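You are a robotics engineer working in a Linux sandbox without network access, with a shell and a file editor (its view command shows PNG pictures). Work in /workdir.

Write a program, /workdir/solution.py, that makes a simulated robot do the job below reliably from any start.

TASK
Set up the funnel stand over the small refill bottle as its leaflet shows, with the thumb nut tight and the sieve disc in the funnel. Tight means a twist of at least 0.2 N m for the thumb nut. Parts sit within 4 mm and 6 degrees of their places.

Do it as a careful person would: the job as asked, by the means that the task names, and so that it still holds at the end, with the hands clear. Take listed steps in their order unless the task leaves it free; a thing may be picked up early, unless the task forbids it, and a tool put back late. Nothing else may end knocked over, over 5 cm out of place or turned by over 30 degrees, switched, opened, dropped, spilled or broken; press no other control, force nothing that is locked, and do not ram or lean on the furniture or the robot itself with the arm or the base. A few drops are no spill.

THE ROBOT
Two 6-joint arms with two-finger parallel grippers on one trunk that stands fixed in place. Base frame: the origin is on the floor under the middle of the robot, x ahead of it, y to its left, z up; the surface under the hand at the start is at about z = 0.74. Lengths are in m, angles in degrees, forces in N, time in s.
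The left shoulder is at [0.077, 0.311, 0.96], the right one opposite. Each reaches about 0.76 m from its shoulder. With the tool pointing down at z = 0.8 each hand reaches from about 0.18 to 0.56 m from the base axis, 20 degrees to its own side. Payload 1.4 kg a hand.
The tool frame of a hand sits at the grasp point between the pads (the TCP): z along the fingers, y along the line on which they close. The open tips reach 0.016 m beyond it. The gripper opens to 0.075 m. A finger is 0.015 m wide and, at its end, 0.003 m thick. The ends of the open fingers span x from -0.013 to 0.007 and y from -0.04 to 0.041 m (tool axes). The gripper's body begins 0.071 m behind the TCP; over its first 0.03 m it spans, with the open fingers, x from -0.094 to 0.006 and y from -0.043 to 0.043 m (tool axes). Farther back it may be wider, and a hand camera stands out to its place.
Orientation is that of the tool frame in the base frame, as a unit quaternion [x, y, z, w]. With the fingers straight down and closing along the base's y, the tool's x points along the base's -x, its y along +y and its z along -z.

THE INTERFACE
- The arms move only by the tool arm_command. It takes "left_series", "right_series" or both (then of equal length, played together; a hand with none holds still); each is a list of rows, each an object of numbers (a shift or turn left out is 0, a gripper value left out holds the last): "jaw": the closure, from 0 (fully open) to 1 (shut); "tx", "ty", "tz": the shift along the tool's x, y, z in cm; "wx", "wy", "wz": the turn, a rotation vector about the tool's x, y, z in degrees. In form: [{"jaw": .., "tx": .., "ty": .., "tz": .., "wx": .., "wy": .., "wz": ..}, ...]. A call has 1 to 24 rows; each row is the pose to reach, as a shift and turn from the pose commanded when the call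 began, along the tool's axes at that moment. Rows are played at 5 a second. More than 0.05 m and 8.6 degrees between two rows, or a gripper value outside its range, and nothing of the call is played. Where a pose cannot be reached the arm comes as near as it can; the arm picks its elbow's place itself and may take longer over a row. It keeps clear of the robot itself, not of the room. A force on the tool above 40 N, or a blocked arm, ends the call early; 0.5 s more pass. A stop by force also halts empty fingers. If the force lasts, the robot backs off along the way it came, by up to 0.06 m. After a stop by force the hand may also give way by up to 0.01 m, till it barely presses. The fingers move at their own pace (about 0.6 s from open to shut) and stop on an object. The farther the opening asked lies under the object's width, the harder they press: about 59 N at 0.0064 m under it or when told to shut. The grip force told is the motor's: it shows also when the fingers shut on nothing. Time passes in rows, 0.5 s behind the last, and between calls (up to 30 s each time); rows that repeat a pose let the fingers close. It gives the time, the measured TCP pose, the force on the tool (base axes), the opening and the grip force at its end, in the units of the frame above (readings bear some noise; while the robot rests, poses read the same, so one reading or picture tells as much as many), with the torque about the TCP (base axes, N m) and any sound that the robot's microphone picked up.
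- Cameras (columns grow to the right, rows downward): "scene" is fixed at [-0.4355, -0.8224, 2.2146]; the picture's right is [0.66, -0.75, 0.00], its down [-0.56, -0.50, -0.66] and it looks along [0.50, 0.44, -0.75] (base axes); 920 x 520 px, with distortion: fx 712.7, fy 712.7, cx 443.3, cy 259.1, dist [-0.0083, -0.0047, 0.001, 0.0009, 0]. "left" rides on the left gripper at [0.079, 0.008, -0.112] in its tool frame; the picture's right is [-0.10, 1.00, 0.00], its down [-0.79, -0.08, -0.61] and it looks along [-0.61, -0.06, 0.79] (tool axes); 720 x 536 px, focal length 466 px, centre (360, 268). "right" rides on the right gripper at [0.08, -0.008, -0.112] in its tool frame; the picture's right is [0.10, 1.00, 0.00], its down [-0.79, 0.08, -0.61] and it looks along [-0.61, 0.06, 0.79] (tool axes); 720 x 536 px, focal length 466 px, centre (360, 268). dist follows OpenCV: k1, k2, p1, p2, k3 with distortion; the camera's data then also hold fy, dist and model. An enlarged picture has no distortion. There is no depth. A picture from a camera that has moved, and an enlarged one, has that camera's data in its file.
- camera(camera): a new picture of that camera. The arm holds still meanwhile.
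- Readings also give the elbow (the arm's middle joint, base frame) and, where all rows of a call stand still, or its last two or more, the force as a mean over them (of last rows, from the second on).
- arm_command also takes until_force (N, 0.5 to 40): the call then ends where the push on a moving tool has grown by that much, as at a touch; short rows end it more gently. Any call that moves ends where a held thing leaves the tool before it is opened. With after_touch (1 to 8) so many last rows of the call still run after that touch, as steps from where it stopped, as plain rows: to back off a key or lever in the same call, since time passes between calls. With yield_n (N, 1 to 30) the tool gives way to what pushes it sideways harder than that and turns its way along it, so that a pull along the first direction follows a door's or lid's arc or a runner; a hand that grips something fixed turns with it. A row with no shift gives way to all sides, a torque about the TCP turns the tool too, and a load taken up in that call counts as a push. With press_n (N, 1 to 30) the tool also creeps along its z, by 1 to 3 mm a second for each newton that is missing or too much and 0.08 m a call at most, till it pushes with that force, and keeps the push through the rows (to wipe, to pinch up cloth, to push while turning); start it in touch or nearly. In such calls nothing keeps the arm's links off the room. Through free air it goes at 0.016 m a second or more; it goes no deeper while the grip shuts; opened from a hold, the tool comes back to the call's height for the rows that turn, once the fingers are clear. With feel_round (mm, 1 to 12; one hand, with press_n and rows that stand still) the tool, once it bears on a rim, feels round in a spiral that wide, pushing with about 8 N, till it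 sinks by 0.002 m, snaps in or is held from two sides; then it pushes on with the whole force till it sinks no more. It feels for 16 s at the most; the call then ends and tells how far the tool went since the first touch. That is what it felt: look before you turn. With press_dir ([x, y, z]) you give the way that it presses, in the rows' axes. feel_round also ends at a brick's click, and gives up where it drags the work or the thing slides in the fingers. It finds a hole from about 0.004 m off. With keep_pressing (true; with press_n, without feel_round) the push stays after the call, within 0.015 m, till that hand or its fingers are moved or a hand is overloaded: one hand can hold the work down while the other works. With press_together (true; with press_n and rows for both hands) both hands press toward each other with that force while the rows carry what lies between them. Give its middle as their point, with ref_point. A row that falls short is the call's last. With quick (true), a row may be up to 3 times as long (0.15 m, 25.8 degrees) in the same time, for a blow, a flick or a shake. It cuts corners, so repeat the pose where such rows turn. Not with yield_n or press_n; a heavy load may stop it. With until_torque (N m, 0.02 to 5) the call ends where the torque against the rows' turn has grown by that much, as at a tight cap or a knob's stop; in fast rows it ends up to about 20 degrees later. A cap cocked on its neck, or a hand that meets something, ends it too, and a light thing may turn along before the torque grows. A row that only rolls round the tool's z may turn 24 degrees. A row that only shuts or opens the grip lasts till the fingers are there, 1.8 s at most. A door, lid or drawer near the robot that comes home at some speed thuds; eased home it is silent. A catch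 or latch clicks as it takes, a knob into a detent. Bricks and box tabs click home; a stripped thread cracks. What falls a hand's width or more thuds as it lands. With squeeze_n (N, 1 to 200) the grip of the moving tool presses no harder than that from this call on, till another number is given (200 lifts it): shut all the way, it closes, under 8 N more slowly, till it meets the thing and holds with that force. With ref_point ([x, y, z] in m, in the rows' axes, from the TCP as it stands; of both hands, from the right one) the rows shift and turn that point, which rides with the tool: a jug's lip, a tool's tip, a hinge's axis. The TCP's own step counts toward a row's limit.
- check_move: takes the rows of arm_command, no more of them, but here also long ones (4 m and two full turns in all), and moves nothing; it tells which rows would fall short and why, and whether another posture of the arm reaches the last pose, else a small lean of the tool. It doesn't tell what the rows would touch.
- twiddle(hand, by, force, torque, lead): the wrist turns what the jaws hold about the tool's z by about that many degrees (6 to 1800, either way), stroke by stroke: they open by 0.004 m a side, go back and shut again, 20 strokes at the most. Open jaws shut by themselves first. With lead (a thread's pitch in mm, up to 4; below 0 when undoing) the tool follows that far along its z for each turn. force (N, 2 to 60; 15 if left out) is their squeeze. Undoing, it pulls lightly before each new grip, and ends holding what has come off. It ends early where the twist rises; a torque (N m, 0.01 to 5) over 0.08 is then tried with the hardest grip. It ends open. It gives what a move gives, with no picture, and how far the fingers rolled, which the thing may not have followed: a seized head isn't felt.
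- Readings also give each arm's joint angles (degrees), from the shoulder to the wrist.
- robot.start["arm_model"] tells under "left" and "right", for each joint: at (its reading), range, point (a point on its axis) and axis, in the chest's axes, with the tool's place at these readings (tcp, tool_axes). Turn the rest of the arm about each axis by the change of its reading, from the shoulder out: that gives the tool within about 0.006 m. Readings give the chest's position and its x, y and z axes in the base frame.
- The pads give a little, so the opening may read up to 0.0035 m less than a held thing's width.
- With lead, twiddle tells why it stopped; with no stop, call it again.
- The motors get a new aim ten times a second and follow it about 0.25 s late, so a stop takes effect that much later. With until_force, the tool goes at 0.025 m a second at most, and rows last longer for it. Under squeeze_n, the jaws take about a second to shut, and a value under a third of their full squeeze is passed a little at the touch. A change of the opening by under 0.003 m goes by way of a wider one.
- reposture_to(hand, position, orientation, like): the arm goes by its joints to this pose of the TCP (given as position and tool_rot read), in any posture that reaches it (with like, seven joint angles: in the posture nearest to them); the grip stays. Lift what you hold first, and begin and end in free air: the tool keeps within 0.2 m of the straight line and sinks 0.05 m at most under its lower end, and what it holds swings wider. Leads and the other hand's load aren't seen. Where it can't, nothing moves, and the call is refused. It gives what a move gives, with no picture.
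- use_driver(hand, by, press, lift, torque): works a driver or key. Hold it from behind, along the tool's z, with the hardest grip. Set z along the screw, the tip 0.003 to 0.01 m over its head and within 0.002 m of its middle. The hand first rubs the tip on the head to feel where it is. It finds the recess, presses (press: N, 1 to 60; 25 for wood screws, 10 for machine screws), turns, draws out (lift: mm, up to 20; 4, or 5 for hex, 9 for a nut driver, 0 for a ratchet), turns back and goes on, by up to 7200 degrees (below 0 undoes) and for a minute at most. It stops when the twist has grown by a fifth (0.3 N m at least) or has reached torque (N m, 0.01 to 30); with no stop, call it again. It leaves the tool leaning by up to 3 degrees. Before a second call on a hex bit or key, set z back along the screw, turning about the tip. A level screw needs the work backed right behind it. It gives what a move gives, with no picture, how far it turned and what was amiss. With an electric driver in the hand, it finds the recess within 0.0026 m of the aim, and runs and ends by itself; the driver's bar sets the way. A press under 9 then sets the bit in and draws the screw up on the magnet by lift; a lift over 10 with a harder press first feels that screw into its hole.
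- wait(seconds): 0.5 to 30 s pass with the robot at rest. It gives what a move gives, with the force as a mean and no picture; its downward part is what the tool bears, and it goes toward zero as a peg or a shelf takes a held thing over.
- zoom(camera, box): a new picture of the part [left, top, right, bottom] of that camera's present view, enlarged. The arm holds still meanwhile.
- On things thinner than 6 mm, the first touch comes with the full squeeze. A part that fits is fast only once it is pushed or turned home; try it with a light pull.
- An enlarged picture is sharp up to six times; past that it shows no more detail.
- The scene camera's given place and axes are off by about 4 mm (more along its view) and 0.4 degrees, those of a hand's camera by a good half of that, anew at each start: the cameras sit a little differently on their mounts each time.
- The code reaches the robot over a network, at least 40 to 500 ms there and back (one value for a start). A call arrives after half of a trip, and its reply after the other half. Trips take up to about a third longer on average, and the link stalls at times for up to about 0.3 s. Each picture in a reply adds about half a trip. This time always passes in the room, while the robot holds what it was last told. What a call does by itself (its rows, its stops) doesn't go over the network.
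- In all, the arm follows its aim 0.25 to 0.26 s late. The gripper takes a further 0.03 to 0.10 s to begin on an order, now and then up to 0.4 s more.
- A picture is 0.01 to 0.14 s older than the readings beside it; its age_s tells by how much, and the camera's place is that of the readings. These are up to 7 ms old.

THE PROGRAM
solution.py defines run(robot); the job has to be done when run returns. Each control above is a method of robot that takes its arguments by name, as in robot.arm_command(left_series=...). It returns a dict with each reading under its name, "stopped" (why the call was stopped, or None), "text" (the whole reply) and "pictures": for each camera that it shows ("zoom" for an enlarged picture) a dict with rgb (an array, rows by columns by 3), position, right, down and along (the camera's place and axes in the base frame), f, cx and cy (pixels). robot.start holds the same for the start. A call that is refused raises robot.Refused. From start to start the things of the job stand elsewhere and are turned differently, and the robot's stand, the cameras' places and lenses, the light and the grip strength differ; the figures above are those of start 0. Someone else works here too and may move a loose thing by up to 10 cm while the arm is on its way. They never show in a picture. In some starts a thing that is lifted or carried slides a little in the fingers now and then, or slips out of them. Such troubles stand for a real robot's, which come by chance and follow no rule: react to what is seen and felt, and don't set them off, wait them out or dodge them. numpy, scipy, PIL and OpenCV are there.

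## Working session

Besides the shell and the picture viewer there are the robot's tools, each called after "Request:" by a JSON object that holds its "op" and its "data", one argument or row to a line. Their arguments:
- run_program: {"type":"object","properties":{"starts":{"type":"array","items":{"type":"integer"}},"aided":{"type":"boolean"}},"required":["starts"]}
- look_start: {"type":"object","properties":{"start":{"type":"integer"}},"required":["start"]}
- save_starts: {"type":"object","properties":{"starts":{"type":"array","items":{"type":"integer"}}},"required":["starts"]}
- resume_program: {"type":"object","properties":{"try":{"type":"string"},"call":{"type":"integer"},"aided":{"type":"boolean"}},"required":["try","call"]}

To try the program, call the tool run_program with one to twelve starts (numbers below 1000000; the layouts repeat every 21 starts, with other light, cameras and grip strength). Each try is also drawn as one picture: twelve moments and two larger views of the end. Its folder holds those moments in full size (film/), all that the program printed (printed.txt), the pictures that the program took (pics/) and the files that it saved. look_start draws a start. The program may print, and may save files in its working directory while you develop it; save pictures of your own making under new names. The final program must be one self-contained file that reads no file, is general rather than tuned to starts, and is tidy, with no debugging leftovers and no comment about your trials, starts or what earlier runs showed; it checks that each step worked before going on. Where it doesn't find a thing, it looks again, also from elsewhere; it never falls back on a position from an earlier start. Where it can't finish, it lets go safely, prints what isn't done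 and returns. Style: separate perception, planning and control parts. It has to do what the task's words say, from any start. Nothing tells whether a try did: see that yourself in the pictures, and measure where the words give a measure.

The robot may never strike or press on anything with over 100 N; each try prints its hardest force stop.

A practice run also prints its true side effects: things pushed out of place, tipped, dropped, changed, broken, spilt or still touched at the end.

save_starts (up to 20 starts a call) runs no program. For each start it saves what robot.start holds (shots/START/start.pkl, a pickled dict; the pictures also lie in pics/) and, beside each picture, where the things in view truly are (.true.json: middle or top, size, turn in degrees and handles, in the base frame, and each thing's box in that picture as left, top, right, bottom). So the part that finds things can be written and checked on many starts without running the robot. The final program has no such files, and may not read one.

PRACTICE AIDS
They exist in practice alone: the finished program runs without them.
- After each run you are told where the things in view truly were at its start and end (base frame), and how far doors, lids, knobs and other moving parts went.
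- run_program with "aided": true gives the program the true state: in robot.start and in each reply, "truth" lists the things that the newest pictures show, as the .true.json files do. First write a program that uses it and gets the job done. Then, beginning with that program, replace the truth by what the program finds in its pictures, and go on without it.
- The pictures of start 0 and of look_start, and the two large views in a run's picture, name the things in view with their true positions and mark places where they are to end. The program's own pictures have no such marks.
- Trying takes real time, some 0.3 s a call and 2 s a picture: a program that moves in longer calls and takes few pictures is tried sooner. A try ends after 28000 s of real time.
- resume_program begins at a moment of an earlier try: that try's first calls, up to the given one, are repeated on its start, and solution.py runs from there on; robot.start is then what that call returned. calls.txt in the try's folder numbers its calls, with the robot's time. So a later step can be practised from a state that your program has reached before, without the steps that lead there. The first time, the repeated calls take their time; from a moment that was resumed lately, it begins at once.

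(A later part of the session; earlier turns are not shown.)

```bash
cd /workdir; cat dev/src/55_transfers.py dev/src/60_control.py dev/src/65_contact.py
```

```text
# ======================================================================================
# Planning: how to take a part so that it can also be put where it belongs
# ======================================================================================

BACK_OFF = pose([0, 0, -0.06])
LEANS = np.arange(-180, 180, 7.5) * DEG
LAYOVER_COST = 1.2


@dataclass
class Transfer:
    side: str
    grip: Grip
    hold: np.ndarray        # the tool's pose in the part's frame
    start: np.ndarray       # the part's pose, turned as it is to be taken
    berth: Berth            # where it is to be left
    cost: float


def holds(part, grip):
    """Tool poses in a part's frame that put the pads, and nothing else, on a grip; and their costs."""
    rotations = np.concatenate([tool_turn(yaw * DEG, LEANS) for yaw in grip.yaws])
    tools = pose((np.array(grip.point) - grip.depth * rotations[..., 2]) * MM, rotations)
    balls = hand_balls(grip.opening * MM)
    room = ((Obstacle(part.bulk).distance(carry(tools, balls[:, :3])) - balls[:, 3]) / balls[:, 4]).min(-1)
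    return tools[room > 0], grip.cost + 3 * np.maximum(1 - room[room > 0], 0) ** 2


def handling_strain(space, part, berths, grasps):
    """The strain of each grasp on each twin of a part at each berth, with coming, going, lifting and turning."""
    frames = np.array([berth.frame for berth in berths])[:, None] @ part.twins()
    tools = frames @ grasps[:, None, None]
    lean, slant = np.arcsin(tools[..., 2, 0].clip(-1, 1)), tools[..., 2, 1]
    strain = np.where((tools[..., 2, 2] < 0.3) & (abs(slant) < 0.6), 0, np.inf)
    hovers = np.multiply.outer([[berth.hover] for berth in berths], Z)
    variants = [(1, tools), (0.6, tools @ BACK_OFF), (0.6, shifted(tools, hovers))]
    strokes = np.array([[berth.seat.stroke * DEG] for berth in berths])
    if strokes.any():
        variants += [(1, frames @ spin(sign * strokes) @ grasps[:, None, None]) for sign in (1, -1)]
    for weight, variant in variants:
        able = np.isfinite(strain)
        if able.any():
            strain[able] = np.maximum(strain[able], weight * space.strain(variant[able]))
    return strain + 0.15 * (lean / (20 * DEG) + 1) ** 2 + 8 * slant ** 2


def table_berths(part, obstacles):
    """Ways to leave a part on the table, at free spots within easy reach: on the left, in the middle and on the right."""
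    spots = table_grid(0.02).reshape(-1, 3)
    spots = spots[(spots[:, 0] > 0.26) & (spots[:, 0] < 0.54) & (spots[:, 1] > -0.5) & (spots[:, 1] < 0.33)]
    room = np.min([obstacle.distance(spots + height * Z) for obstacle in obstacles[1:] for height in (0.01, 0.07)], 0)
    merit = np.minimum(room - part.shape.radius, 0.08) - 0.15 * abs(spots[:, 0] - 0.38)
    free, berths = room > part.shape.radius + 0.01, []
    for y in (0, 0.2, -0.25) * 3:
        if free.any():
            spot = spots[free][(merit - 0.3 * abs(spots[:, 1] - y))[free].argmax()]
            berths += [Berth(shifted(frame, spot * [1, 1, 0])) for rest in part.layovers for frame in part.lying(rest, 30 * DEG)]
            free &= norm(spots - spot, axis=1) > 0.1
    return berths


def plan_transfer(rig, part, start, goals, layovers, obstacles, variety):
    """The first leg of the easiest way from a berth to one of the goals, with up to two layovers; or None.

    Variety is a random cost on the holds, so that one that has failed is not chosen again and again.
    """
    berths, options, tables = [start, *goals, *layovers], [], []
    for side, grip in itertools.product(SIDES, part.grips):
        grasps, costs = holds(part, grip)
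        strain = handling_strain(Space(rig, side, obstacles, grip.opening * MM), part, berths, grasps)
        costs += np.random.default_rng(int(100 * variety)).uniform(0, variety, len(costs))
        tables.append(strain + costs[:, None, None] / 2)
        options += [(side, grip, grasp) for grasp in grasps]
    strain = np.concatenate(tables)
    least = strain.min(-1)
    onward = np.r_[np.inf, np.zeros(len(goals)), np.full(len(layovers), np.inf)]
    for _ in range(2):
        further = (least + (least + onward).min(1, keepdims=True)).min(0) + LAYOVER_COST
        onward[1:] = np.minimum(onward, further)[1:]
    totals = least[:, :1] + least + onward
    option, target = np.unravel_index(totals.argmin(), totals.shape)
    if np.isinf(totals[option, target]):
        return None
    side, grip, grasp = options[option]
    starts, ends = (berth.frame @ part.twins() for berth in (start, berths[target]))
    sweep = effort(joints_for(side, starts @ grasp)[:, None], joints_for(side, ends @ grasp))
    twin = (strain[option, 0, :, None] + strain[option, target] + 0.5 * sweep).min(1).argmin()
    return Transfer(side, grip, grasp, starts[twin], berths[target], totals[option, target])


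def plan_putting(space, tool, load, berths):
    """Of these berths the easiest for a part as it is held, turned as it is to be left; None if none will do."""
    if not berths:
        return None
    strain = handling_strain(space, load.part, berths, inv(load.frame)[None] @ pose(-0.005 * Z))[0]
    frames = np.array([berth.frame for berth in berths])[:, None] @ load.part.twins()
    strain += 0.5 * effort(joints_for(space.side, frames @ inv(load.frame)), joints_for(space.side, tool))
    berth, twin = np.unravel_index(strain.argmin(), strain.shape)
    return Berth(frames[berth, twin], berths[berth].seat) if np.isfinite(strain.min()) else None


def plan_retreat(space, tool):
    """Where to draw an open hand back to: straight behind it, unless the joints or the room call for another way."""
    ways = np.array([(60, 0), (50, 10), (40, 25), (25, 40), (40, 0), (0, 50), (25, 0)]) * MM
    ends = np.array([shifted(tool @ pose(-back * Z), up * Z) for back, up in ways])
    return ends[(np.minimum(space.strain(ends), 9) + 0.5 * np.arange(len(ends))).argmin()]


def lies_over(upper, upper_frame, part, frame):
    """Whether a thing is in the way of lifting a part."""
    points = carry(frame, part_balls(part)[:, :3]) + np.multiply.outer(np.arange(0.012, 0.07, 0.01), Z)[:, None]
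    return Obstacle(upper.bulk, upper_frame).distance(points).min() < 0.008


def easiest_corner(space, mouth, load):
    """The corner of a square hole over which the held post can best be leant."""
    corners = np.array([[1, 1, 0], [1, -1, 0], [-1, 1, 0], [-1, -1, 0]]) @ mouth[:3, :3].T
    frames = np.array([[tilted_in(mouth, corner, 10, 3, height) for height in (16, -2)] for corner in corners])
    outward = unit((mouth[:3, 3] - shoulder(space.side)) * [1, 1, 0])
    return corners[(space.strain(frames @ inv(load.frame)).max(1) - 0.1 * corners @ outward).argmin()]


def stroke_ends(space, frame, load):
    """How far the held nut can be turned back and on from a pose without strain."""
    ends = []
    for sign in (1, -1):
        angles = sign * np.arange(25, 61, 5) * DEG
        easy = np.cumprod(space.strain(frame @ spin(angles) @ inv(load.frame)) < space.strain(frame @ inv(load.frame)) + 0.15)
        ends.append(angles[max(0, easy.sum() - 1)])
    return ends


def tilted_in(mouth, corner, tilt, inset, height):
    """The post's pose when it leans over a corner of its foot, with that corner inset and raised by so many mm."""
    swing = unit(np.cross(Z, corner)) * tilt * DEG
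    return shifted(pivoted(mouth, mouth[:3, 3] + 0.008 * corner, swing), (height * Z - inset * corner) * MM)


def parking(place, part):
    """Berths off the stand where a part can be left: its seat in the holder, and places on the table."""
    return place.berths(part, [HOLDER_SEATS]), table_berths(part, obstacles_in(place))


def plan_move(place, part, goals, variety, *ignored):
    """The first transfer on a loose part's way to one of the goals; None if there is no way."""
    start, obstacles = place.whereabouts(part), obstacles_in(place, part, *ignored)
    transfer = plan_transfer(place.rig, part, start, goals, [], obstacles, variety)
    if transfer is None or transfer.cost > 2 + variety / 4:
        transfer = plan_transfer(place.rig, part, start, goals, sum(parking(place, part), []), obstacles, variety)
    return transfer


def plan_step(place, part, variety):
    """The part to move next and how, for this one to come on the stand: itself, or one that is in its way.

    The transfer is None if there is no way.
    """
    frame, goals = place.loose[part], place.berths(part, [STAND_SEATS])
    others = [thing for thing in place.loose if thing.grips and thing is not part]
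    blockers = [thing for thing in others if lies_over(thing, place.loose[thing], part, frame)]
    transfer = None if blockers else plan_move(place, part, goals, variety)
    if not blockers and (transfer is None or transfer.cost > 3.3 + variety):
        for thing in others:
            if min(norm(place.loose[thing][:2, 3] - end[:2, 3]) for end in (frame, goals[0].frame)) < 0.17:
                eased = plan_move(place, part, goals, variety, thing)
                if eased and (transfer is None or eased.cost < transfer.cost - 1):
                    blockers.append(thing)
    for thing in blockers:
        for berths in filter(None, parking(place, thing)):
            aside = plan_move(place, thing, berths, variety)
            if aside:
                return thing, aside
    return part, transfer


# ======================================================================================
# Control: moving an arm to true poses
# ======================================================================================

@dataclass
class Load:
    part: Part
    grip: Grip
    frame: np.ndarray       # the part's pose in the tool's frame
    origin: Berth           # where it was taken


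class Arm:
    """One arm. Rows count from the last commanded pose, so that is tracked, as is its lead over the tool."""

    def __init__(self, robot, rig, side):
        self.robot, self.rig, self.side = robot, rig, side
        self.note(robot.start)
        self.command, self.lead = self.reading, np.zeros(6)
        self.load, self.shut = None, False

    def note(self, reply):
        side = self.side
        self.reading = read_tool(reply, side)
        self.width, self.torque = reply[side + "_grip_width"], np.array(reply[side + "_wrist_torque"])

    @property
    def tool(self):
        return self.rig.true_tool(self.side, self.reading)

    @property
    def held(self):
        """The pose of the part in the hand."""
        return self.tool @ self.load.frame

    def commands_for(self, tools, push):
        """Commands for true poses, allowing for friction; push is a force for the held part's foot to exert."""
        joints = self.rig.joints(self.side, np.asarray(tools))
        moves = np.diff(joints, axis=0, prepend=joints_for(self.side, self.reading)[None]) / (0.15 * DEG)
        drags = list(itertools.accumulate(moves, lambda drag, move: np.clip(drag + move, -1, 1), initial=0))
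        offsets = FRICTION * drags[1:]
        if push is not None:
            points, axes, reading = chain(self.side, joints)
            foot = (reading @ self.load.frame)[:, None, :3, 3]
            offsets += dot(np.cross(axes, foot - points), np.reshape(push, (-1, 1, 3))) / STIFFNESS
        return [nudged(reading, self.lead) for reading in chain(self.side, joints + offsets)[2]]

    def rows(self, commands):
        steps = (gap(inv(self.command) @ command, pose()) for command in commands)
        return [dict(zip(("tx", "ty", "tz", "wx", "wy", "wz"), np.r_[step[:3] * 100, step[3:] / DEG].tolist()))
                for step in steps]

    def send(self, commands, width=None, **options):
        """Play up to 24 commanded poses. Returns why the arm stopped early, or None."""
        rows = self.rows(commands)
        if width is not None:
            rows[0]["jaw"], self.shut = float(np.clip(1 - width / OPEN, 0, 1)), width == 0
        try:
            reply = self.robot.arm_command(**{self.side + "_series": rows}, **options)
        except self.robot.Refused as refusal:
            raise Setback(f"the {self.side} arm refused a move ({refusal})")
        self.note(reply)
        stopped = reply["stopped"] or ("out of reach" if "out of reach" in reply["text"] else None)
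        self.command = self.reading if stopped else commands[-1]
        if self.load and self.shut and (self.width < 0.4 * self.load.grip.width * MM or "left the tool" in str(stopped)):
            name, self.load = self.load.part.name, None
            raise Setback(f"the {name} is no longer in the fingers")
        return stopped

    def follow(self, tools, width=None, push=None, **options):
        """Go through true poses. Returns why the arm stopped early, or None."""
        commands, last = [], self.command
        for command in self.commands_for(tools, push):
            commands.extend(straight(last, command, 0.04, 8.4 * DEG))
            last = command
        for first in range(0, len(commands), 24):
            stopped = self.send(commands[first:first + 24], width, **options)
            if stopped:
                return stopped
        return None

    def miss(self, goal):
        """From the tool to a goal, measured at the foot of what it holds."""
        held = self.load.frame if self.load else pose()
        return gap(goal @ held, self.tool @ held)

    def learn(self, goal, gain=0.6):
        """Add to the command's lead what the tool, in free air, is off its goal."""
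        limit = np.r_[[0.025] * 3, [3 * DEG] * 3]
        self.lead = np.clip(self.lead + gain * gap(goal, self.tool), -limit, limit)

    def travel(self, tools, width=None):
        """Go through free air."""
        stopped = self.follow(tools, width)
        miss = gap(tools[-1], self.tool)
        if stopped or norm(miss[:3]) > 0.025 or norm(miss[3:]) > 4 * DEG:
            self.command, self.lead = self.reading, np.zeros(6)
            raise Setback(f"the {self.side} arm did not get through ({stopped or 'it fell short'})")
        self.learn(tools[-1])

    def line(self, goal, step=0.015):
        self.travel(straight(self.tool, goal, step))

    def settle(self, goal, within=1.2 * MM, tries=5):
        """Work against sag and friction until the tool is at its goal."""
        for _ in range(tries):
            if norm(self.miss(goal)[:3]) < within:
                break
            self.travel([goal])

    def carry(self, frames, **options):
        """Take the held part through poses. Returns why the arm stopped early, or None."""
        return self.follow(np.asarray(frames) @ inv(self.load.frame), **options)

    def take(self, part, grip, origin):
        """Note that the fingers have shut on a part, which centres it between them."""
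        frame = inv(self.tool) @ origin.frame
        self.load = Load(part, grip, shifted(frame, -Y * carry(frame, np.array(grip.point) * MM)[1]), origin)

    def grip(self, width, squeeze=200):
        return self.send([self.command] * 3, width, squeeze_n=squeeze)


# ======================================================================================
# Control: seating a held part. The arm is soft and feels no small forces, so contact shows by position.
# ======================================================================================

SNUG, TIGHT = 0.25, 0.5     # N m as read; the joints' friction is in it, so it is well over what is asked for
THREAD_START, PITCH = 7, 1  # mm: how far over its seat the nut meets the thread, and how far it sinks in a turn


def height_over(arm, frame):
    return gap(arm.held, frame)[2] / MM


def descend(arm, frame, heights):
    """Lower the held part to heights in mm over a pose, making up for sag on the way."""
    for height in heights:
        arm.line(shifted(frame, height * MM * Z) @ inv(arm.load.frame), 0.006)


def sink(arm, frame, floor, slack):
    """Let the held part down to floor mm over a pose, in small circles that widen where it catches.

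    Returns whether it got there, or to within slack mm of it.
    """
    catches = 0
    while catches < 5:
        height, rows = height_over(arm, frame), np.arange(1, 21 if catches else 11)
        heights = np.maximum(height - 1.5 * rows, max(floor - 1, height - (2 if catches else 15)))
        radii = (0.8 + min(1.2 * catches, 3.6) if catches else 0.6) * np.sqrt(np.sin(np.pi * rows / len(rows)).clip(0))
        offsets = np.c_[radii * np.cos(1.3 * rows), radii * np.sin(1.3 * rows), heights] * MM
        if arm.carry(shifted(frame, offsets), push=-1.0 * Z if catches else None):
            return False
        left = height_over(arm, frame) - floor
        catches = catches + 1 if height - floor - left < 1 else 0
        if left < 1 or (left < slack and catches > 1):
            return True
    return False


def enter_by_corner(arm, mouth, corner):
    """Start the sharp-edged post into a square hole: low corner first, over into the hole's corner, then upright."""
    descend(arm, tilted_in(mouth, corner, 10, 3, 0), [16, 12, 8, 5, 2])
    arm.carry([tilted_in(mouth, corner, 10, 3, height) for height in (0, -1, -2, -2, -2)],
              push=np.outer([0.2, 0.4, 0.6, 0.8, 1], -Z))
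    arm.carry([tilted_in(mouth, corner, 10, inset, -2) for inset in (2, 1, 0, 0, -0.3, 0, -0.3, 0)],
              push=np.outer([0, 0, 0, 0.25, 0.5, 0.8, 0.8, 0.8], corner) - Z)
    arm.carry([tilted_in(mouth, corner, tilt, 0, 0.4 * tilt - 6) for tilt in (9, 8, 7, 6, 5, 4, 3, 2, 1, 0, 0)],
              push=0.5 * corner - 1.2 * Z)


def twist(arm, point, angle):
    """Turn what the hand holds about an upright axis, a degree at a time, until it has followed by an angle."""
    start = arm.tool
    for step in np.arange(1, 16) * np.sign(angle) * DEG:
        arm.follow([pivoted(start, point, step * Z)] * 2)
        if gap(arm.tool, start)[5] / angle > 1 or abs(arm.torque[2]) > 2 * TIGHT:
            return


class Screwing:
    """Turns the held nut down its stud, in strokes between two angles about its seat.

    The hand's camera measures each new grip, since fingers that reach too low would drag the ring arm round.
    """

    def __init__(self, arm, place, seat, first, last):
        self.arm, self.place, self.axis, self.first, self.last = arm, place, seat, first, last
        self.grip, frame = arm.load.grip, arm.load.frame
        self.hold = inv(shifted(frame, self.grip.depth * MM * Z - carry(frame, np.array(self.grip.point) * MM)))
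        self.measure()

    @property
    def angle(self):
        return gap(self.arm.tool @ inv(self.hold), self.axis)[5]

    def measure(self):
        self.place.check_load(self.arm)
        self.axis = pose(self.arm.held[:3, 3], self.axis[:3, :3])
        self.taken = inv(self.axis @ spin(self.angle)) @ self.arm.tool

    def arc(self, end, step):
        """The nut's poses from the present angle to another."""
        return self.axis @ spin(np.linspace(self.angle, end, int(abs(end - self.angle) / step) + 2)[1:])

    def run_down(self):
        """A brisk stroke. Returns whether the nut has met resistance."""
        return bool(self.arm.follow(self.arc(self.last, 7 * DEG) @ self.taken, push=-1.0 * Z, until_torque=SNUG))

    def tighten(self):
        """A stroke in small steps, with the twist read after each. Returns whether the nut is tight."""
        for tool in self.arc(self.last, 5 * DEG) @ self.taken:
            self.arm.follow([tool] * 2, push=-1.0 * Z)
            if self.arm.torque[2] > TIGHT:
                return True
        return False

    def regrip(self):
        """Let go of the nut, swing back and take it again; lower, if the fingers miss it."""
        arm = self.arm
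        arm.follow([arm.tool])
        arm.load = None
        for _ in range(3):
            arm.grip(0.042)
            nuts = self.arc(self.first, 8 * DEG)
            arm.follow(nuts @ self.hold)
            arm.settle(nuts[-1] @ self.hold, 1.5 * MM, 3)
            arm.grip(0)
            if self.grip.fits(arm.width):
                arm.take(NUT, self.grip, Berth(nuts[-1]))
                return self.measure()
            self.axis = shifted(self.axis, -2 * MM * Z)
        raise Setback("the fingers keep missing the thumb nut")

    def drive(self):
        """Returns whether the nut came tight. That must show in two grips, since a finger might have met something."""
        proofs = 0
        for _ in range(int((THREAD_START / PITCH + 4) * 2 * np.pi / (self.first - self.last))):
            proofs = proofs + 1 if (proofs or self.run_down()) and self.tighten() else 0
            if proofs == 2:
                return True
            self.regrip()
        return False
```

```bash
cd /workdir; cat dev/src/70_handling.py dev/src/80_job.py
```

```text
# ======================================================================================
# Control: looking around, taking parts and putting them down
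# ======================================================================================

MOST_SKEW = 1.3 * DEG       # of the ring arm, which has play on the post; the ring moves 1.7 mm with each degree
POST_PLAY = 2.2 * DEG       # how far the post turns in its socket, to spring back when it is let go


class Handling:
    def __init__(self, robot):
        self.rig = Rig(robot.start)
        self.arms = {side: Arm(robot, self.rig, side) for side in SIDES}
        self.place = Workplace(robot, self.rig, self.arms)
        self.unexplored, self.rng = UNEXPLORED, np.random.default_rng(0)

    def space(self, arm, width=None, load=True, but=()):
        partner = self.arms[other(arm.side)]
        obstacles = obstacles_in(self.place, *but) + self.unexplored + arm_obstacles(self.rig, partner.side, partner.tool)
        return Space(self.rig, arm.side, obstacles, arm.width if width is None else width, arm.load if load else None)

    def go(self, arm, tool, width=None):
        """Take an arm through free air; the partner makes room if need be."""
        for _ in range(2):
            space = self.space(arm, max(arm.width, width or 0))
            for wanted in (0.03, 0.015, 0.006):
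                route = space.route(arm.tool, tool, wanted)
                if route is not None:
                    return arm.travel(route, width)
            partner = self.arms[other(arm.side)]
            route = self.space(partner).route(partner.tool, self.resting(partner), 0.015)
            if route is not None and not partner.load:
                partner.travel(route)
        raise Setback(f"there is no free way for the {arm.side} arm")

    def resting(self, arm):
        return self.rig.links(arm.side, RESTING_JOINTS[arm.side])[2]

    def rest(self, *arms):
        for arm in arms or self.arms.values():
            if norm(gap(self.resting(arm), arm.tool)[:3]) > 0.03:
                self.go(arm, self.resting(arm))

    def looks(self, plan):
        """Views from pairs of hand and tool pose, as far as these can be reached."""
        for side, tool in plan:
            self.rest(self.arms[other(side)])
            if self.space(self.arms[side]).route(self.arms[side].tool, tool, 0.015) is not None:
                self.go(self.arms[side], tool, 0)
                yield self.place.view(side)

    def looks_at(self, point, count):
        """Views of a point from above, up to count with each free hand, the nearer one first."""
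        arms = sorted((arm for arm in self.arms.values() if not arm.load), key=lambda arm: -point[1] * SIDES[arm.side])
        return self.looks((arm.side, tool) for arm in arms for tool in circling_looks(self.space(arm), point, count))

    def survey(self):
        """Look over the table, correct the readings by the base, and find the things in what was seen."""
        self.rest()
        views = [self.place.view("scene")]
        plan = searching_looks([self.space(arm) for arm in self.arms.values()], None, 12, self.rng)
        views += self.looks(sorted(plan[:8], key=lambda look: look[0]))
        sighted = [view for view in views if self.place.sight_base(view)]
        if not sighted and not any(self.place.sight_base(view) for view in self.looks(plan[8:])):
            raise Setback("the stand's base was not found")
        for side in reversed(SIDES):
            self.rest(self.arms[other(side)])
            plan = circling_looks(self.space(self.arms[side]), self.rig.base[:3, 3] + 0.02 * Z, 7)
            good = 0
            for view in self.looks((side, tool) for tool in plan):
                views.append(view)
                good += self.place.sight_base(view)
                if good == 4:
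                    break
            if good < 2:
                raise Setback(f"the {side} camera did not show the base well")
        views = [self.place.corrected(view) for view in views]
        for part in self.place.missing:
            self.place.find(part, views)
        self.rest()
        self.unexplored = []

    def search(self, focus):
        """Look for the missing things from above, from one place after the other."""
        self.rest()
        self.unexplored = UNEXPLORED
        try:
            views = [self.place.view("scene")]
            spaces = [self.space(arm) for arm in self.arms.values() if not arm.load]
            for view in self.looks(searching_looks(spaces, focus, 10, self.rng)):
                views.append(view)
                for part in self.place.missing:
                    if self.place.find(part, views) or (len(views) > 3 and self.place.find(part, views[-2:], ANYHOW)):
                        self.inspect(part)
                if not self.place.missing:
                    return self.place.audit(views)
        finally:
            self.unexplored = []
        raise Setback("not found: " + ", ".join(part.name for part in self.place.missing))

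    def inspect(self, part):
        """Make sure of a thing by a look from nearby, with a free hand."""
        for view in self.looks_at(carry(self.place.loose[part], part.shape.middle), 2):
            if Outline(part.shape, self.place.loose[part], view, self.place.screens(part)).share > 0.5:
                return self.place.examine(part, view)

    def watch(self, arm, point):
        """Bring a hand's camera to where it sees what the other hand does at a point."""
        space, partner = self.space(arm), self.arms[other(arm.side)]
        for tool in watching_looks(space, arm.tool, point, partner.tool, obstacles_in(self.place))[:5]:
            route = space.route(arm.tool, tool)
            if route is not None:
                return arm.travel(route)

    def side_views(self, arm, point):
        return [self.place.zoom(camera, point, 0.15) for camera in (other(arm.side), "scene")]

    def approach(self, arm, part, transfer):
        """Bring the open hand near a part, looking until two views agree on its pose. Returns that pose."""
        place, frame = self.place, transfer.start
        self.rest(self.arms[other(arm.side)])
        self.go(arm, frame @ transfer.hold @ BACK_OFF, transfer.grip.opening * MM)
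        for looks in range(5):
            view = place.view(arm.side)
            place.examine(part, view)
            if not looks:
                place.review(view, frame[:3, 3], part)
            if part not in place.loose or not part.near(place.loose[part], transfer.start, 20, 12):
                break
            before, frame = frame, part.nearest(place.loose[part], transfer.start)
            if looks and part.near(frame, before, 3, 3):
                return frame
            tools = frame @ transfer.hold @ pose(np.outer([0, 0.02, 0.04], -Z))
            if np.isinf(self.space(arm, but=[part]).strain(tools)).any():
                raise Setback(f"there is no room to grip the {part.name}")
            arm.line(tools[-1], 0.01)
        raise Setback(f"the {part.name} is not where it was")

    def grasp(self, part, transfer):
        """Go to a part, see where it is now and grip it. Returns the arm."""
        arm, grip = self.arms[transfer.side], transfer.grip
        frame = self.approach(arm, part, transfer)
        tool = frame @ transfer.hold
        try:
            for back in (0.02, 0):
                arm.line(tool @ pose(-back * Z), 0.01)
            arm.settle(tool)
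            arm.grip(0, part.squeeze)
            if not grip.fits(arm.width):
                raise Setback(f"the fingers did not close well on the {part.name}")
        except Setback:
            self.let_go(arm, grip)
            raise
        arm.take(part, grip, replace(self.place.whereabouts(part), frame=frame))
        del self.place.loose[part]
        return arm

    def lift(self, arm):
        """Raise the part in a hand until it is seen to be well clear of where it was."""
        origin = arm.load.origin
        for _ in range(3):
            missing = origin.hover - height_over(arm, origin.frame) * MM
            if missing > 0.008:
                arm.line(shifted(arm.tool, missing * Z))
                self.place.check_load(arm)

    def move(self, part, transfer):
        """Take a part and leave it in the transfer's berth. A nut that is on its stud is not lifted, but only turned."""
        arm, stud = self.grasp(part, transfer), self.place.berth(STAND_SEATS[NUT])
        if part is NUT and NUT.near(arm.held, stud.frame, THREAD_START + 4, 10):
            self.leave(arm, replace(stud, frame=NUT.nearest(stud.frame, arm.held)))
        else:
            self.lift(arm)
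            self.put(arm, [transfer.berth])

    def let_go(self, arm, grip):
        """Take the strain off the hand, open it and draw it back."""
        arm.load = None
        arm.follow([arm.tool])
        arm.grip(grip.opening * MM)
        arm.line(plan_retreat(self.space(arm), arm.tool))

    def hover(self, arm, berths):
        """Bring the held part over the easiest of the berths and measure where it is in relation to that."""
        place, part = self.place, arm.load.part
        for _ in range(4):
            space = Space(self.rig, arm.side, obstacles_in(place), arm.load.grip.opening * MM)
            berth = plan_putting(space, arm.tool, arm.load, place.current(berths))
            if berth is None:
                raise Setback(f"the {part.name} cannot be put there as it is held")
            berths, receiver, above = [berth], berth.seat.receiver, shifted(berth.frame, berth.hover * Z)
            self.go(arm, above @ inv(arm.load.frame))
            arm.settle(above @ inv(arm.load.frame), 3 * MM, 2)
            point = shifted(above, -berth.seat.spare / 3 * MM * Z)[:3, 3]
            if receiver:
                self.watch(self.arms[other(arm.side)], point)
            view = place.check_load(arm)
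            if receiver:
                frame, doubt = place.gauge(part, arm.held, receiver, [view, *self.side_views(arm, point)])
                if np.isinf(doubt):
                    place.find_receiver(receiver, [view, place.view(other(arm.side)), place.view("scene")])
                    continue
                arm.load.frame = inv(arm.tool) @ frame
            if part.near(arm.held, above, 12, 6):
                return berth
        raise Setback(f"the {part.name} could not be lined up with its place")

    def insert(self, arm, berth):
        """Lower the held part into a berth. Returns whether it went home."""
        part, entry = arm.load.part, berth.seat.entry
        if part is POST and entry:
            mouth = shifted(berth.frame, entry * MM * Z)
            enter_by_corner(arm, mouth, easiest_corner(self.space(arm, load=False), mouth, arm.load))
        else:
            narrows = berth.seat.narrows
            descend(arm, berth.frame, [*np.arange(entry + 5, narrows + 20, -15), *narrows + np.array([14, 10, 7, 4, 2])])
        if berth.seat.stroke:
            return sink(arm, berth.frame, 8, 3)
        return sink(arm, berth.frame, 0, np.clip(entry / 2, 2.2, 4) if entry else 8)

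    def put(self, arm, berths):
        """Leave the held part in one of the berths."""
        for _ in range(3):
            berth = self.hover(arm, berths)
            if self.insert(arm, berth):
                return self.leave(arm, berth)
            arm.follow([arm.tool])
            arm.line(shifted(berth.frame, berth.hover * Z) @ inv(arm.load.frame), 0.01)
        raise Setback(f"the {arm.load.part.name} would not go into its place")

    def leave(self, arm, berth):
        """Let go of a part that is in its berth, the nut after screwing it down, and see that it is there."""
        part, grip, tight = arm.load.part, arm.load.grip, True
        try:
            if berth.seat.stroke:
                self.rest(self.arms[other(arm.side)])
                ends = stroke_ends(self.space(arm, 0.04, False), berth.frame, arm.load)
                tight = Screwing(arm, self.place, berth.frame, *ends).drive()
        finally:
            self.place.loose[part] = berth.frame
            self.let_go(arm, grip)
        view = self.place.view(arm.side)
        if berth.seat is STAND_SEATS[part]:
            self.confirm(arm, part, berth, view, tight)
        else:
            self.place.examine(part, view)

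    def confirm(self, arm, part, berth, view, tight):
        """Count a part as mounted if the cameras show it in its place on the stand."""
        point = berth.frame[:3, 3] + 0.01 * Z
        if berth.seat.stroke:
            self.watch(self.arms[other(arm.side)], point)
        frame, doubt = self.place.gauge(part, berth.frame, berth.seat.receiver, [view, *self.side_views(arm, point)], belief(3, 3))
        del self.place.loose[part]
        if np.isinf(doubt):
            raise Setback(f"the {part.name} does not show in its place")
        if not tight or not part.near(frame, berth.frame, *berth.seat.limits):
            self.place.loose[part] = frame
            raise Setback(f"the {part.name} does not sit right")
        self.place.mounted.append(part)

    def ring_pose(self):
        """The mounted ring arm's pose in relation to the base, by a look from above."""
        home = self.place.things[RING_ARM]
        for view in self.looks_at(carry(home, [0.06, 0, -0.06]), 3):
            frame, doubt = self.place.gauge(RING_ARM, home, BASE, [view], belief(3, [2, 2, 5]))
            if np.isfinite(doubt) and Outline(RING_ARM.shape, frame, view, self.place.screens(RING_ARM)).share > 0.6:
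                return frame
        raise Setback("the ring arm does not show well from above")

    def align_ring(self):
        """Returns whether the ring is over the bottle. If not, its arm is turned back, and the nut is due again."""
        place, home, frame = self.place, self.place.things[RING_ARM], self.ring_pose()
        skew = gap(frame, home)[5]
        if abs(skew) < MOST_SKEW:
            return True
        transfer = plan_transfer(self.rig, RING_ARM, Berth(frame), [Berth(home)], [], obstacles_in(place, RING_ARM), 0)
        if transfer is None:
            raise Setback("there is no way to turn the ring arm straight")
        place.unmount(RING_ARM, frame)
        try:
            arm = self.grasp(RING_ARM, transfer)
            place.unmount(NUT)
            try:
                twist(arm, home[:3, 3], -skew - np.sign(skew) * POST_PLAY)
            finally:
                place.loose[RING_ARM] = home
                self.let_go(arm, transfer.grip)
        finally:
            place.loose.pop(RING_ARM, None)
            place.mounted.append(RING_ARM)
        return False

    def check_stand(self):
        """Look the stand over from two sides. Returns the parts that show neither in their places nor elsewhere."""
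        views = list(self.looks_at(carry(self.rig.base, [0, 0, 0.12]), 1))
        self.rest()
        return self.place.audit([*views, self.place.view("scene")])


# ======================================================================================
# The job
# ======================================================================================

MOST_MOVES, MOST_SETBACKS, MOST_ALIGNMENTS = 70, 10, 3


class Job:
    def __init__(self, robot):
        self.handling = Handling(robot)
        self.place, self.arms = self.handling.place, self.handling.arms.values()
        self.last_place, self.sought = None, set()
        self.setbacks, self.alignments, self.straight, self.checked = 0, 0, False, False

    @property
    def undone(self):
        return [part for part in STAND_SEATS if part not in self.place.mounted]

    def park_loads(self):
        for arm in self.arms:
            if arm.load:
                self.handling.put(arm, [*sum(parking(self.place, arm.load.part), []), arm.load.origin])

    def mount(self, part):
        """Move a part onto the stand, or a step of the way; or else move aside what hinders that."""
        part, transfer = plan_step(self.place, part, 0.4 * max(0, self.setbacks - 1))
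        self.last_place = self.place.loose[part][:3, 3]
        if transfer is None:
            del self.place.loose[part]
            raise Setback(f"there is no way to take the {part.name}")
        self.handling.move(part, transfer)

    def move(self):
        """Do the next thing that brings the job on."""
        missing = set(self.place.missing)
        self.sought &= missing
        if self.handling.unexplored:
            self.handling.survey()
        elif not self.undone:
            for part in self.handling.check_stand():
                print(f"The {part.name} does not show in its place.")
            self.checked = not self.undone
        elif missing - self.sought or self.undone[0] in missing:
            self.sought = missing
            self.handling.search(self.last_place)
        elif any(arm.load for arm in self.arms):
            self.park_loads()
        elif self.undone[0] is FUNNEL and not self.straight and self.alignments < MOST_ALIGNMENTS:
            self.alignments += 1
            self.straight = self.handling.align_ring()
        else:
            self.mount(self.undone[0])

    def attempt(self, step):
        try:
            step()
        except Exception as trouble:
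            print(f"Setback: {trouble}.")
            self.setbacks += 1

    def do(self):
        for _ in range(MOST_MOVES):
            left = len(self.undone)
            if self.checked or self.setbacks == MOST_SETBACKS:
                break
            self.attempt(self.move)
            if len(self.undone) < left:
                self.setbacks = 0
        for step in (self.park_loads, self.park_loads, self.handling.rest):
            self.attempt(step)


def run(robot):
    job = Job(robot)
    job.do()
    if job.undone:
        print("Not in place: " + ", ".join(part.name for part in job.undone) + ".")
    else:
        print("The funnel stand is set up.")
```

```bash
cd /workdir; cat dev/off.py dev/lg.sh dev/show.py dev/ed.py tmp/v3.py; ls runs/033_start9 | head -50; cat runs/033_start9/log.txt | cut -c1-200 | head -70
```

```text
import sys,glob,pickle,json,time
sys.path.insert(0,'/workdir/dev')
from sol import *
import sol
from vis import *
exec(open('/workdir/dev/truthlib.py').read())
np.set_printoptions(precision=1,suppress=True,linewidth=200)
U=np.array([1e3,1e3,1e3,1/DEG,1/DEG,1/DEG]);PARTS={p.name:p for p in THINGS}
class Un(pickle.Unpickler):
    def persistent_load(s,k): return None if k=='R' else PARTS[k[1:]] if k[0]=='P' else getattr(sol,k[1:])
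def load(path): return Un(open(glob.glob('/workdir/runs/'+path)[0],'rb')).load()
def pic(run,name):
    d=json.load(open(f'/workdir/runs/{run}/pics/{name}.json'));d['rgb']=cv2.imread(f'/workdir/runs/{run}/pics/{name}.png')[:,:,::-1].copy();return d
def pics_by_call(run):
    calls=[int(l.split()[0]) for l in open(f'/workdir/runs/{run}/calls.txt') if l.split()[-1] in('camera','zoom')]
    names=[f.split('/')[-1][:-4] for f in sorted(glob.glob(f'/workdir/runs/{run}/pics/*.png'),key=lambda f:int(f.split('/')[-1].split('_')[0]))][3:]
    return dict(zip(calls,names))
def overlay(view,items,screens=()):
    im=np.ascontiguousarray(view.rgb[:,:,::-1])
    for (sh,T),col in zip(items,[(0,255,0),(255,0,255),(255,255,0),(0,255,255)]*5):
        for p in Outline(sh,T,view,list(screens)).pixels: cv2.circle(im,(int(p[0]*8),int(p[1]*8)),7,col,-1,cv2.LINE_AA,3)
    return im
#!/bin/bash
# lg.sh RUNGLOB from to [exclude-regex] : part of a log
for f in /workdir/runs/$1/log.txt; do echo "== $f"; awk -F'[][ ]' -v a=${2:-0} -v b=${3:-99999} '$2>=a && $2<=b' $f | grep -v "${4:-^$}" | sed 's/  */ /g' | cut -c1-${W:-170} | head -${N:-60}; done
import sys,glob;sys.path.insert(0,'/workdir/dev')
from vis import *
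d=glob.glob(f'/workdir/runs/{sys.argv[1]}*')[0];fs=sorted(glob.glob(d+'/d*.jpg'))
if len(sys.argv)>2: fs=eval(f'fs[{sys.argv[2]}]') if ':' in sys.argv[2] else [fs[int(i)-1] for i in sys.argv[2].split(',')]
cols=2 if len(fs)<=4 else 3 if len(fs)<=9 else 4 if len(fs)<=12 else 5;w=1800//cols
mosaic([cv2.imread(f) for f in fs],cols,(min(w,800),int(min(w,800)*.7)),'/workdir/tmp/a.png');print(len(fs))
def sub(f,a,b,n=1):
    import glob
    f=glob.glob('/workdir/dev/src/'+f+'*')[0] if f[0].isdigit() else '/workdir/dev/'+f
    s=open(f).read();assert s.count(a)>=1,(f,a);assert n!=1 or s.count(a)==1,('many',f,a);open(f,'w').write(s.replace(a,b))
import sys;sys.path.insert(0,'/workdir/dev')
from off import *
def views_of(run):
    rig,vs,truth=load(run+'/views.pkl');out=[]
    for d in vs:
        v=View.__new__(View);vars(v).update(d);v.soft=cv2.GaussianBlur(v.rgb.astype(np.float32)+12,(0,0),0.8)
        w=Workplace.__new__(Workplace);w.rig=rig;out.append(w.corrected(v))
    return rig,out,truth
if __name__=='__main__':
    rig,views,truth=views_of('032_start3');h,v=load('032_start3/job83.pkl') 
    h0,_=load(sorted(glob.glob('runs/032_start3/job*'),key=lambda f:int(f.split('job')[1][:-4]))[1][5:])
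    others=h0.place.others(SIEVE);screens=[(t.shape,f) for t,f in others.items()]
    bad=h0.place.loose[SIEVE];good=pose([.508,-.342,.74]);ims=[]
    for i,vw in enumerate(views):
        print(i,vw.camera,[(round(l,2),(f[:2,3]*1e3).round().tolist()) for l,f in sorted(suspects(SIEVE,vw,screens),key=lambda s:-s[0])[:4]],end=' ')
        for fr in(bad,good):
            if Outline(SIEVE.shape,fr,vw,screens,20).share>.25:
                f=fit(SIEVE.shape,fr,[vw],ON_TABLE,screens,.015,(.005,));print('BG'[fr is good],f'{f.score:.2f} {f.length:.0f}',has_colour(SIEVE,f.frame,vw,screens),end=' ')
                if fr is bad: ims.append(overlay(vw,[(SIEVE.shape,f.frame)],screens))
        print()
    mosaic(ims[:6],3,(600,446),'/workdir/tmp/a.png')
calls.txt
d001.jpg
d002.jpg
d003.jpg
d004.jpg
d005.jpg
d006.jpg
d007.jpg
d008.jpg
d009.jpg
d010.jpg
d011.jpg
d012.jpg
d013.jpg
d014.jpg
d015.jpg
film
film.png
job0.pkl
job106.pkl
job108.pkl
job124.pkl
job126.pkl
job128.pkl
job131.pkl
job134.pkl
job136.pkl
job139.pkl
job54.pkl
job69.pkl
job88.pkl
job90.pkl
joints.pkl
log.txt
pics
printed.txt
raw.txt
solution.py
views.pkl
[0 0s] MOVE cpu 1
[27 69s]   base scene True 0.76/1.00
[27 69s]   base left True 0.80/0.77
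[27 69s]   base left False 0.37/0.83
[27 69s]   base left False 0.37/0.83
[27 69s]   base left True 0.77/1.00
[27 69s]   base right False 0.76/0.51
[27 69s]   base right False 0.35/1.00
[27 69s]   base right True 0.74/0.93
[27 69s]   base right False 0.74/0.93
[30 79s]   base right True 0.70/1.00
[33 90s]   base right True 0.76/0.96
[36 98s]   base right True 0.76/1.00
[39 106s]   base right True 0.80/0.81
[43 121s]   base left True 0.75/1.00
[46 130s]   base left True 0.80/0.99
[49 142s]   base left True 0.75/1.00
[52 152s]   base left True 0.72/1.00
[52 152s]   find leaflet 17 [ 598. -251.  741.] 61 T:[0.695, -0.254, 0.873] y-92.0 t0
[52 152s]   find holder 17 [501. 153. 742.] 0 T:[0.501, 0.151, 0.78] y-110.0 t0
[52 152s]   find post 17 [485. 106. 756.] 0 T:[0.484, 0.104, 0.849] y-110.0 t0
[52 152s]   find bottle 17 [ 507. -590.  740.] 0 T:[0.509, -0.589, 0.802] y44.0 t0
[52 152s]   find funnel 17 [526.  40. 740.] 0 T:[0.525, 0.038, 0.779] y87.0 t0
[52 152s]   find ring arm 17 [226. -12. 740.] 0 T:[0.269, 0.025, 0.746] y43.0 t0
[52 152s]   find thumb nut 17 [331. -84. 740.] 0 T:[0.332, -0.086, 0.747] y-23.0 t0
[52 152s]   find drip cup 17 [ 347. -337.  740.] 0 T:[0.35, -0.338, 0.749] y-128.0 t0
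[52 152s]   find sieve disc 17 [ 507. -438.  740.] 0 T:[0.508, -0.437, 0.755] y2.0 t0
[54 191s] MOVE cpu 45
[54 191s] TAKE drip cup right 0 lean 22 cost 0.0 -> base
[56 196s]  examine drip cup 0.71/1.00 0.73/1.00 ('at', [349.0, -338.0, 741.0], 'tilt', 0, 'd', [1.2, -0.8, 0.7, -0.6, 0.2, -0.0]) T:[0.35, -0.338, 0.749] y-128.0 t0 d1
[58 198s]  examine drip cup 0.67/1.00 0.68/1.00 ('at', [348.0, -339.0, 740.0], 'tilt', 0, 'd', [-0.2, -0.4, -0.5, 0.6, -0.0, 0.0]) T:[0.35, -0.338, 0.749] y-128.0 t0 d2
[63 204s]  grip w 56.7 miss [ 0.2 -0.7 -0.3] shift [-0.  -1.2  0.4 -0.3  0.1 -0.1]
[65 205s]  load ['0.66/0.88', '0.66/0.88', '0.66/0.88', '0.66/0.88', '0.35/0.90', '0.36/0.95', '0.23/1.00', '0.35/0.93'] [-2.2 -0.1 -0.3 -0.  -1.4  0. ] w 56.7 d3
[67 212s] FAULT drop drip cup [ 436. -228.  835.] 27
[69 216s] PRINT Setback: the drip cup is no longer in the fingers.
[69 216s] MOVE cpu 46
[74 229s]   find drip cup 2 False False T:[0.439, -0.231, 0.77] y-108.0 t8
[78 244s]   find drip cup 3 False False T:[0.439, -0.231, 0.77] y-108.0 t8
[82 258s]   find drip cup 4 False False T:[0.439, -0.231, 0.77] y-108.0 t8
[82 258s]   find drip cup 2 False False T:[0.439, -0.231, 0.77] y-108.0 t8
[85 268s]   find drip cup 5 False False T:[0.439, -0.231, 0.77] y-108.0 t8
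[85 268s]   find drip cup 2 [ 459. -191.  755.] 2 T:[0.439, -0.231, 0.77] y-108.0 t8
[88 277s]  examine drip cup 0.59/0.84 0.64/0.87 ('at', [460.0, -188.0, 753.0], 'tilt', 1, 'd', [0.5, 2.8, -1.7, 0.8, -0.8, 0.0]) T:[0.439, -0.231, 0.77] y-108.0 t8 d4
[88 277s]  audit 5 [] [] []
[88 277s] MOVE cpu 54
[88 277s] TAKE drip cup right 0 lean 21 cost 0.0 -> base
[90 283s]  examine drip cup 0.33/0.81 0.33/0.81 NONE T:[0.439, -0.231, 0.77] y-108.0 t8 d5
[90 283s] PRINT Setback: the drip cup is not where it was.
[90 283s] MOVE cpu 55
[95 294s]   find drip cup 2 False False T:[0.439, -0.231, 0.77] y-108.0 t8
[99 308s]   find drip cup 3 False False T:[0.439, -0.231, 0.77] y-108.0 t8
[103 323s]   find drip cup 4 False False T:[0.439, -0.231, 0.77] y-108.0 t8
[103 323s]   find drip cup 2 [ 444. -255.  737.] 4 T:[0.439, -0.231, 0.77] y-108.0 t8
[106 331s]  examine drip cup 0.53/0.43 0.47/0.89 ('at', [438.0, -233.0, 740.0], 'tilt', 0, 'd', [-5.6, 21.8, 2.5, -3.7, 2.4, 0.0]) T:[0.439, -0.231, 0.77] y-108.0 t8 d6
[106 331s]  audit 4 [] [] []
[106 331s] MOVE cpu 60
[106 331s] TAKE drip cup right 0 lean 23 cost 0.1 -> base
[108 337s]  examine drip cup 0.52/0.83 0.44/0.82 NONE T:[0.439, -0.231, 0.77] y-108.0 t8 d7
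[108 337s] PRINT pproach
    place.review(view, frame[:3, 3], part)
    ~~~~~~~~~~~~^^^^^^^^^^^^^^^^^^^^^^^^^^
  File "solution.py", line 2268, in new
    st=before(*a,**k) if before else None;r=old(*a,**k)
                                            ~~~^^^^^^^^
  File "solution.py", line 1136, in review
    if not self.find(part, [view], within=0.14) and found.share > 0.7 and found.score < 0.4:
           ~~~~~~~~~^^^^^^^^^^^^^^^^^^^^^^^^^^^
  File "solution.py", line 2269, in new
    if after: after(st,r,*a,**k)
              ~~~~~^^^^^^^^^^^^^
```

```bash
cd /workdir; python3 dev/show.py 033_start9 4,5,6,7; cat dev/truthlib.py dev/vis.py; for s in runs/033_start*; do echo $s; grep -A3 FAULT $s/log.txt | cut -c1-160 | grep -v MOVE | head -4; done
```

```text
4
import json
KEY={'cup':CUP,'bottle':BOTTLE,'post':POST,'arm':RING_ARM,'funnel':FUNNEL,'disc':SIEVE,'nut':NUT,'base':BASE,'holder':HOLDER}
def truth_frames(items):
    out={}
    for t in items:
        p=KEY.get(t['name'].split()[-1])
        if p is None: continue
        T=pose([*t['centre'][:2],t['foot_top_z'][0]])@spin(t['yaw']*DEG)
        if p is RING_ARM: T=T@pose([-.058,0,0])
        if t['tilt']>170: T=T@pose([0,0,t['size'][2]],turn(np.pi*Y))
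        out[p]=T
    return out
import cv2,numpy as np
def mosaic(ims,cols,size=None,path='tmp/a.png',labels=None):
    """ims: BGR images; size=(w,h) of each tile"""
    if size is None: size=ims[0].shape[1::-1]
    out=[]
    for i,im in enumerate(ims):
        s=min(size[0]/im.shape[1],size[1]/im.shape[0])
        im=cv2.resize(np.ascontiguousarray(im),(int(im.shape[1]*s),int(im.shape[0]*s)),interpolation=cv2.INTER_AREA if s<1 else cv2.INTER_LINEAR)
        t=np.zeros((size[1],size[0],3),np.uint8);t[:im.shape[0],:im.shape[1]]=im
        if labels: cv2.putText(t,str(labels[i]),(3,14),0,0.5,(0,255,255),1,cv2.LINE_AA)
        out.append(t)
    while len(out)%cols: out.append(np.zeros_like(out[0]))
    cv2.imwrite(path,np.vstack([np.hstack(out[i:i+cols]) for i in range(0,len(out),cols)]))
def sq(im):
    h,w=im.shape[:2];return im[:,w//2-h//2:w//2+h//2]
def plot(series,title='',size=(400,330),diag=False):
    """series: list of (x,y)"""
    im=np.full((size[1],size[0],3),255,np.uint8)
    xs=np.concatenate([np.asarray(s[0],float) for s in series]);ys=np.concatenate([np.asarray(s[1],float) for s in series])
    x0,x1,y0,y1=xs.min(),xs.max(),ys.min(),ys.max()
    if diag: x0=y0=min(x0,y0);x1=y1=max(x1,y1)
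    P=lambda x,y:(int(45+(x-x0)/(x1-x0+1e-9)*(size[0]-55)),int(size[1]-22-(y-y0)/(y1-y0+1e-9)*(size[1]-45)))
    for t in np.linspace(0,1,5):
        x=x0+t*(x1-x0);y=y0+t*(y1-y0)
        cv2.line(im,P(x,y0),P(x,y1),(220,220,220));cv2.line(im,P(x0,y),P(x1,y),(220,220,220))
        cv2.putText(im,f'{x:.3g}',(P(x,y0)[0]-15,size[1]-5),0,.4,(0,0,0));cv2.putText(im,f'{y:.3g}',(0,P(x0,y)[1]+4),0,.4,(0,0,0))
    if diag: cv2.line(im,P(x0,y0),P(x1,y1),(150,150,150))
    for (x,y),c in zip(series,[(200,0,0),(0,0,220),(0,150,0),(180,0,180),(0,160,200),(90,90,90)]*5):
        pts=[P(a,b) for a,b in zip(x,y)]
        for a,b in zip(pts,pts[1:]): cv2.line(im,a,b,c,1,cv2.LINE_AA)
        for a in pts: cv2.circle(im,a,2,c,-1)
        cv2.circle(im,pts[0],5,c,1)
    cv2.putText(im,title,(60,14),0,.5,(0,0,0));return im
runs/033_start0
[77 231s] FAULT drop drip cup [ 519. -223.  872.] 17
[78 233s]    TEXT ['heard: thud']
[79 235s] PRINT Setback: the drip cup is no longer in the fingers.
runs/033_start1
[77 282s] FAULT drop drip cup [412. -36. 912.] 20
[79 286s] PRINT Setback: the drip cup is no longer in the fingers.
[85 306s]   find drip cup 2 [411. -41. 760.] 180 T:[0.397, -0.033, 0.76] y124.0 t24
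runs/033_start12
[77 231s] FAULT drop drip cup [396. -77. 914.] 15
[78 233s]    TEXT ['heard: thud']
[79 235s] PRINT Setback: the drip cup is no longer in the fingers.
runs/033_start16
runs/033_start19
runs/033_start2
runs/033_start20
runs/033_start4
runs/033_start6
runs/033_start9
[67 212s] FAULT drop drip cup [ 436. -228.  835.] 27
[69 216s] PRINT Setback: the drip cup is no longer in the fingers.
[74 229s]   find drip cup 2 False False T:[0.439, -0.231, 0.77] y-108.0 t8
```

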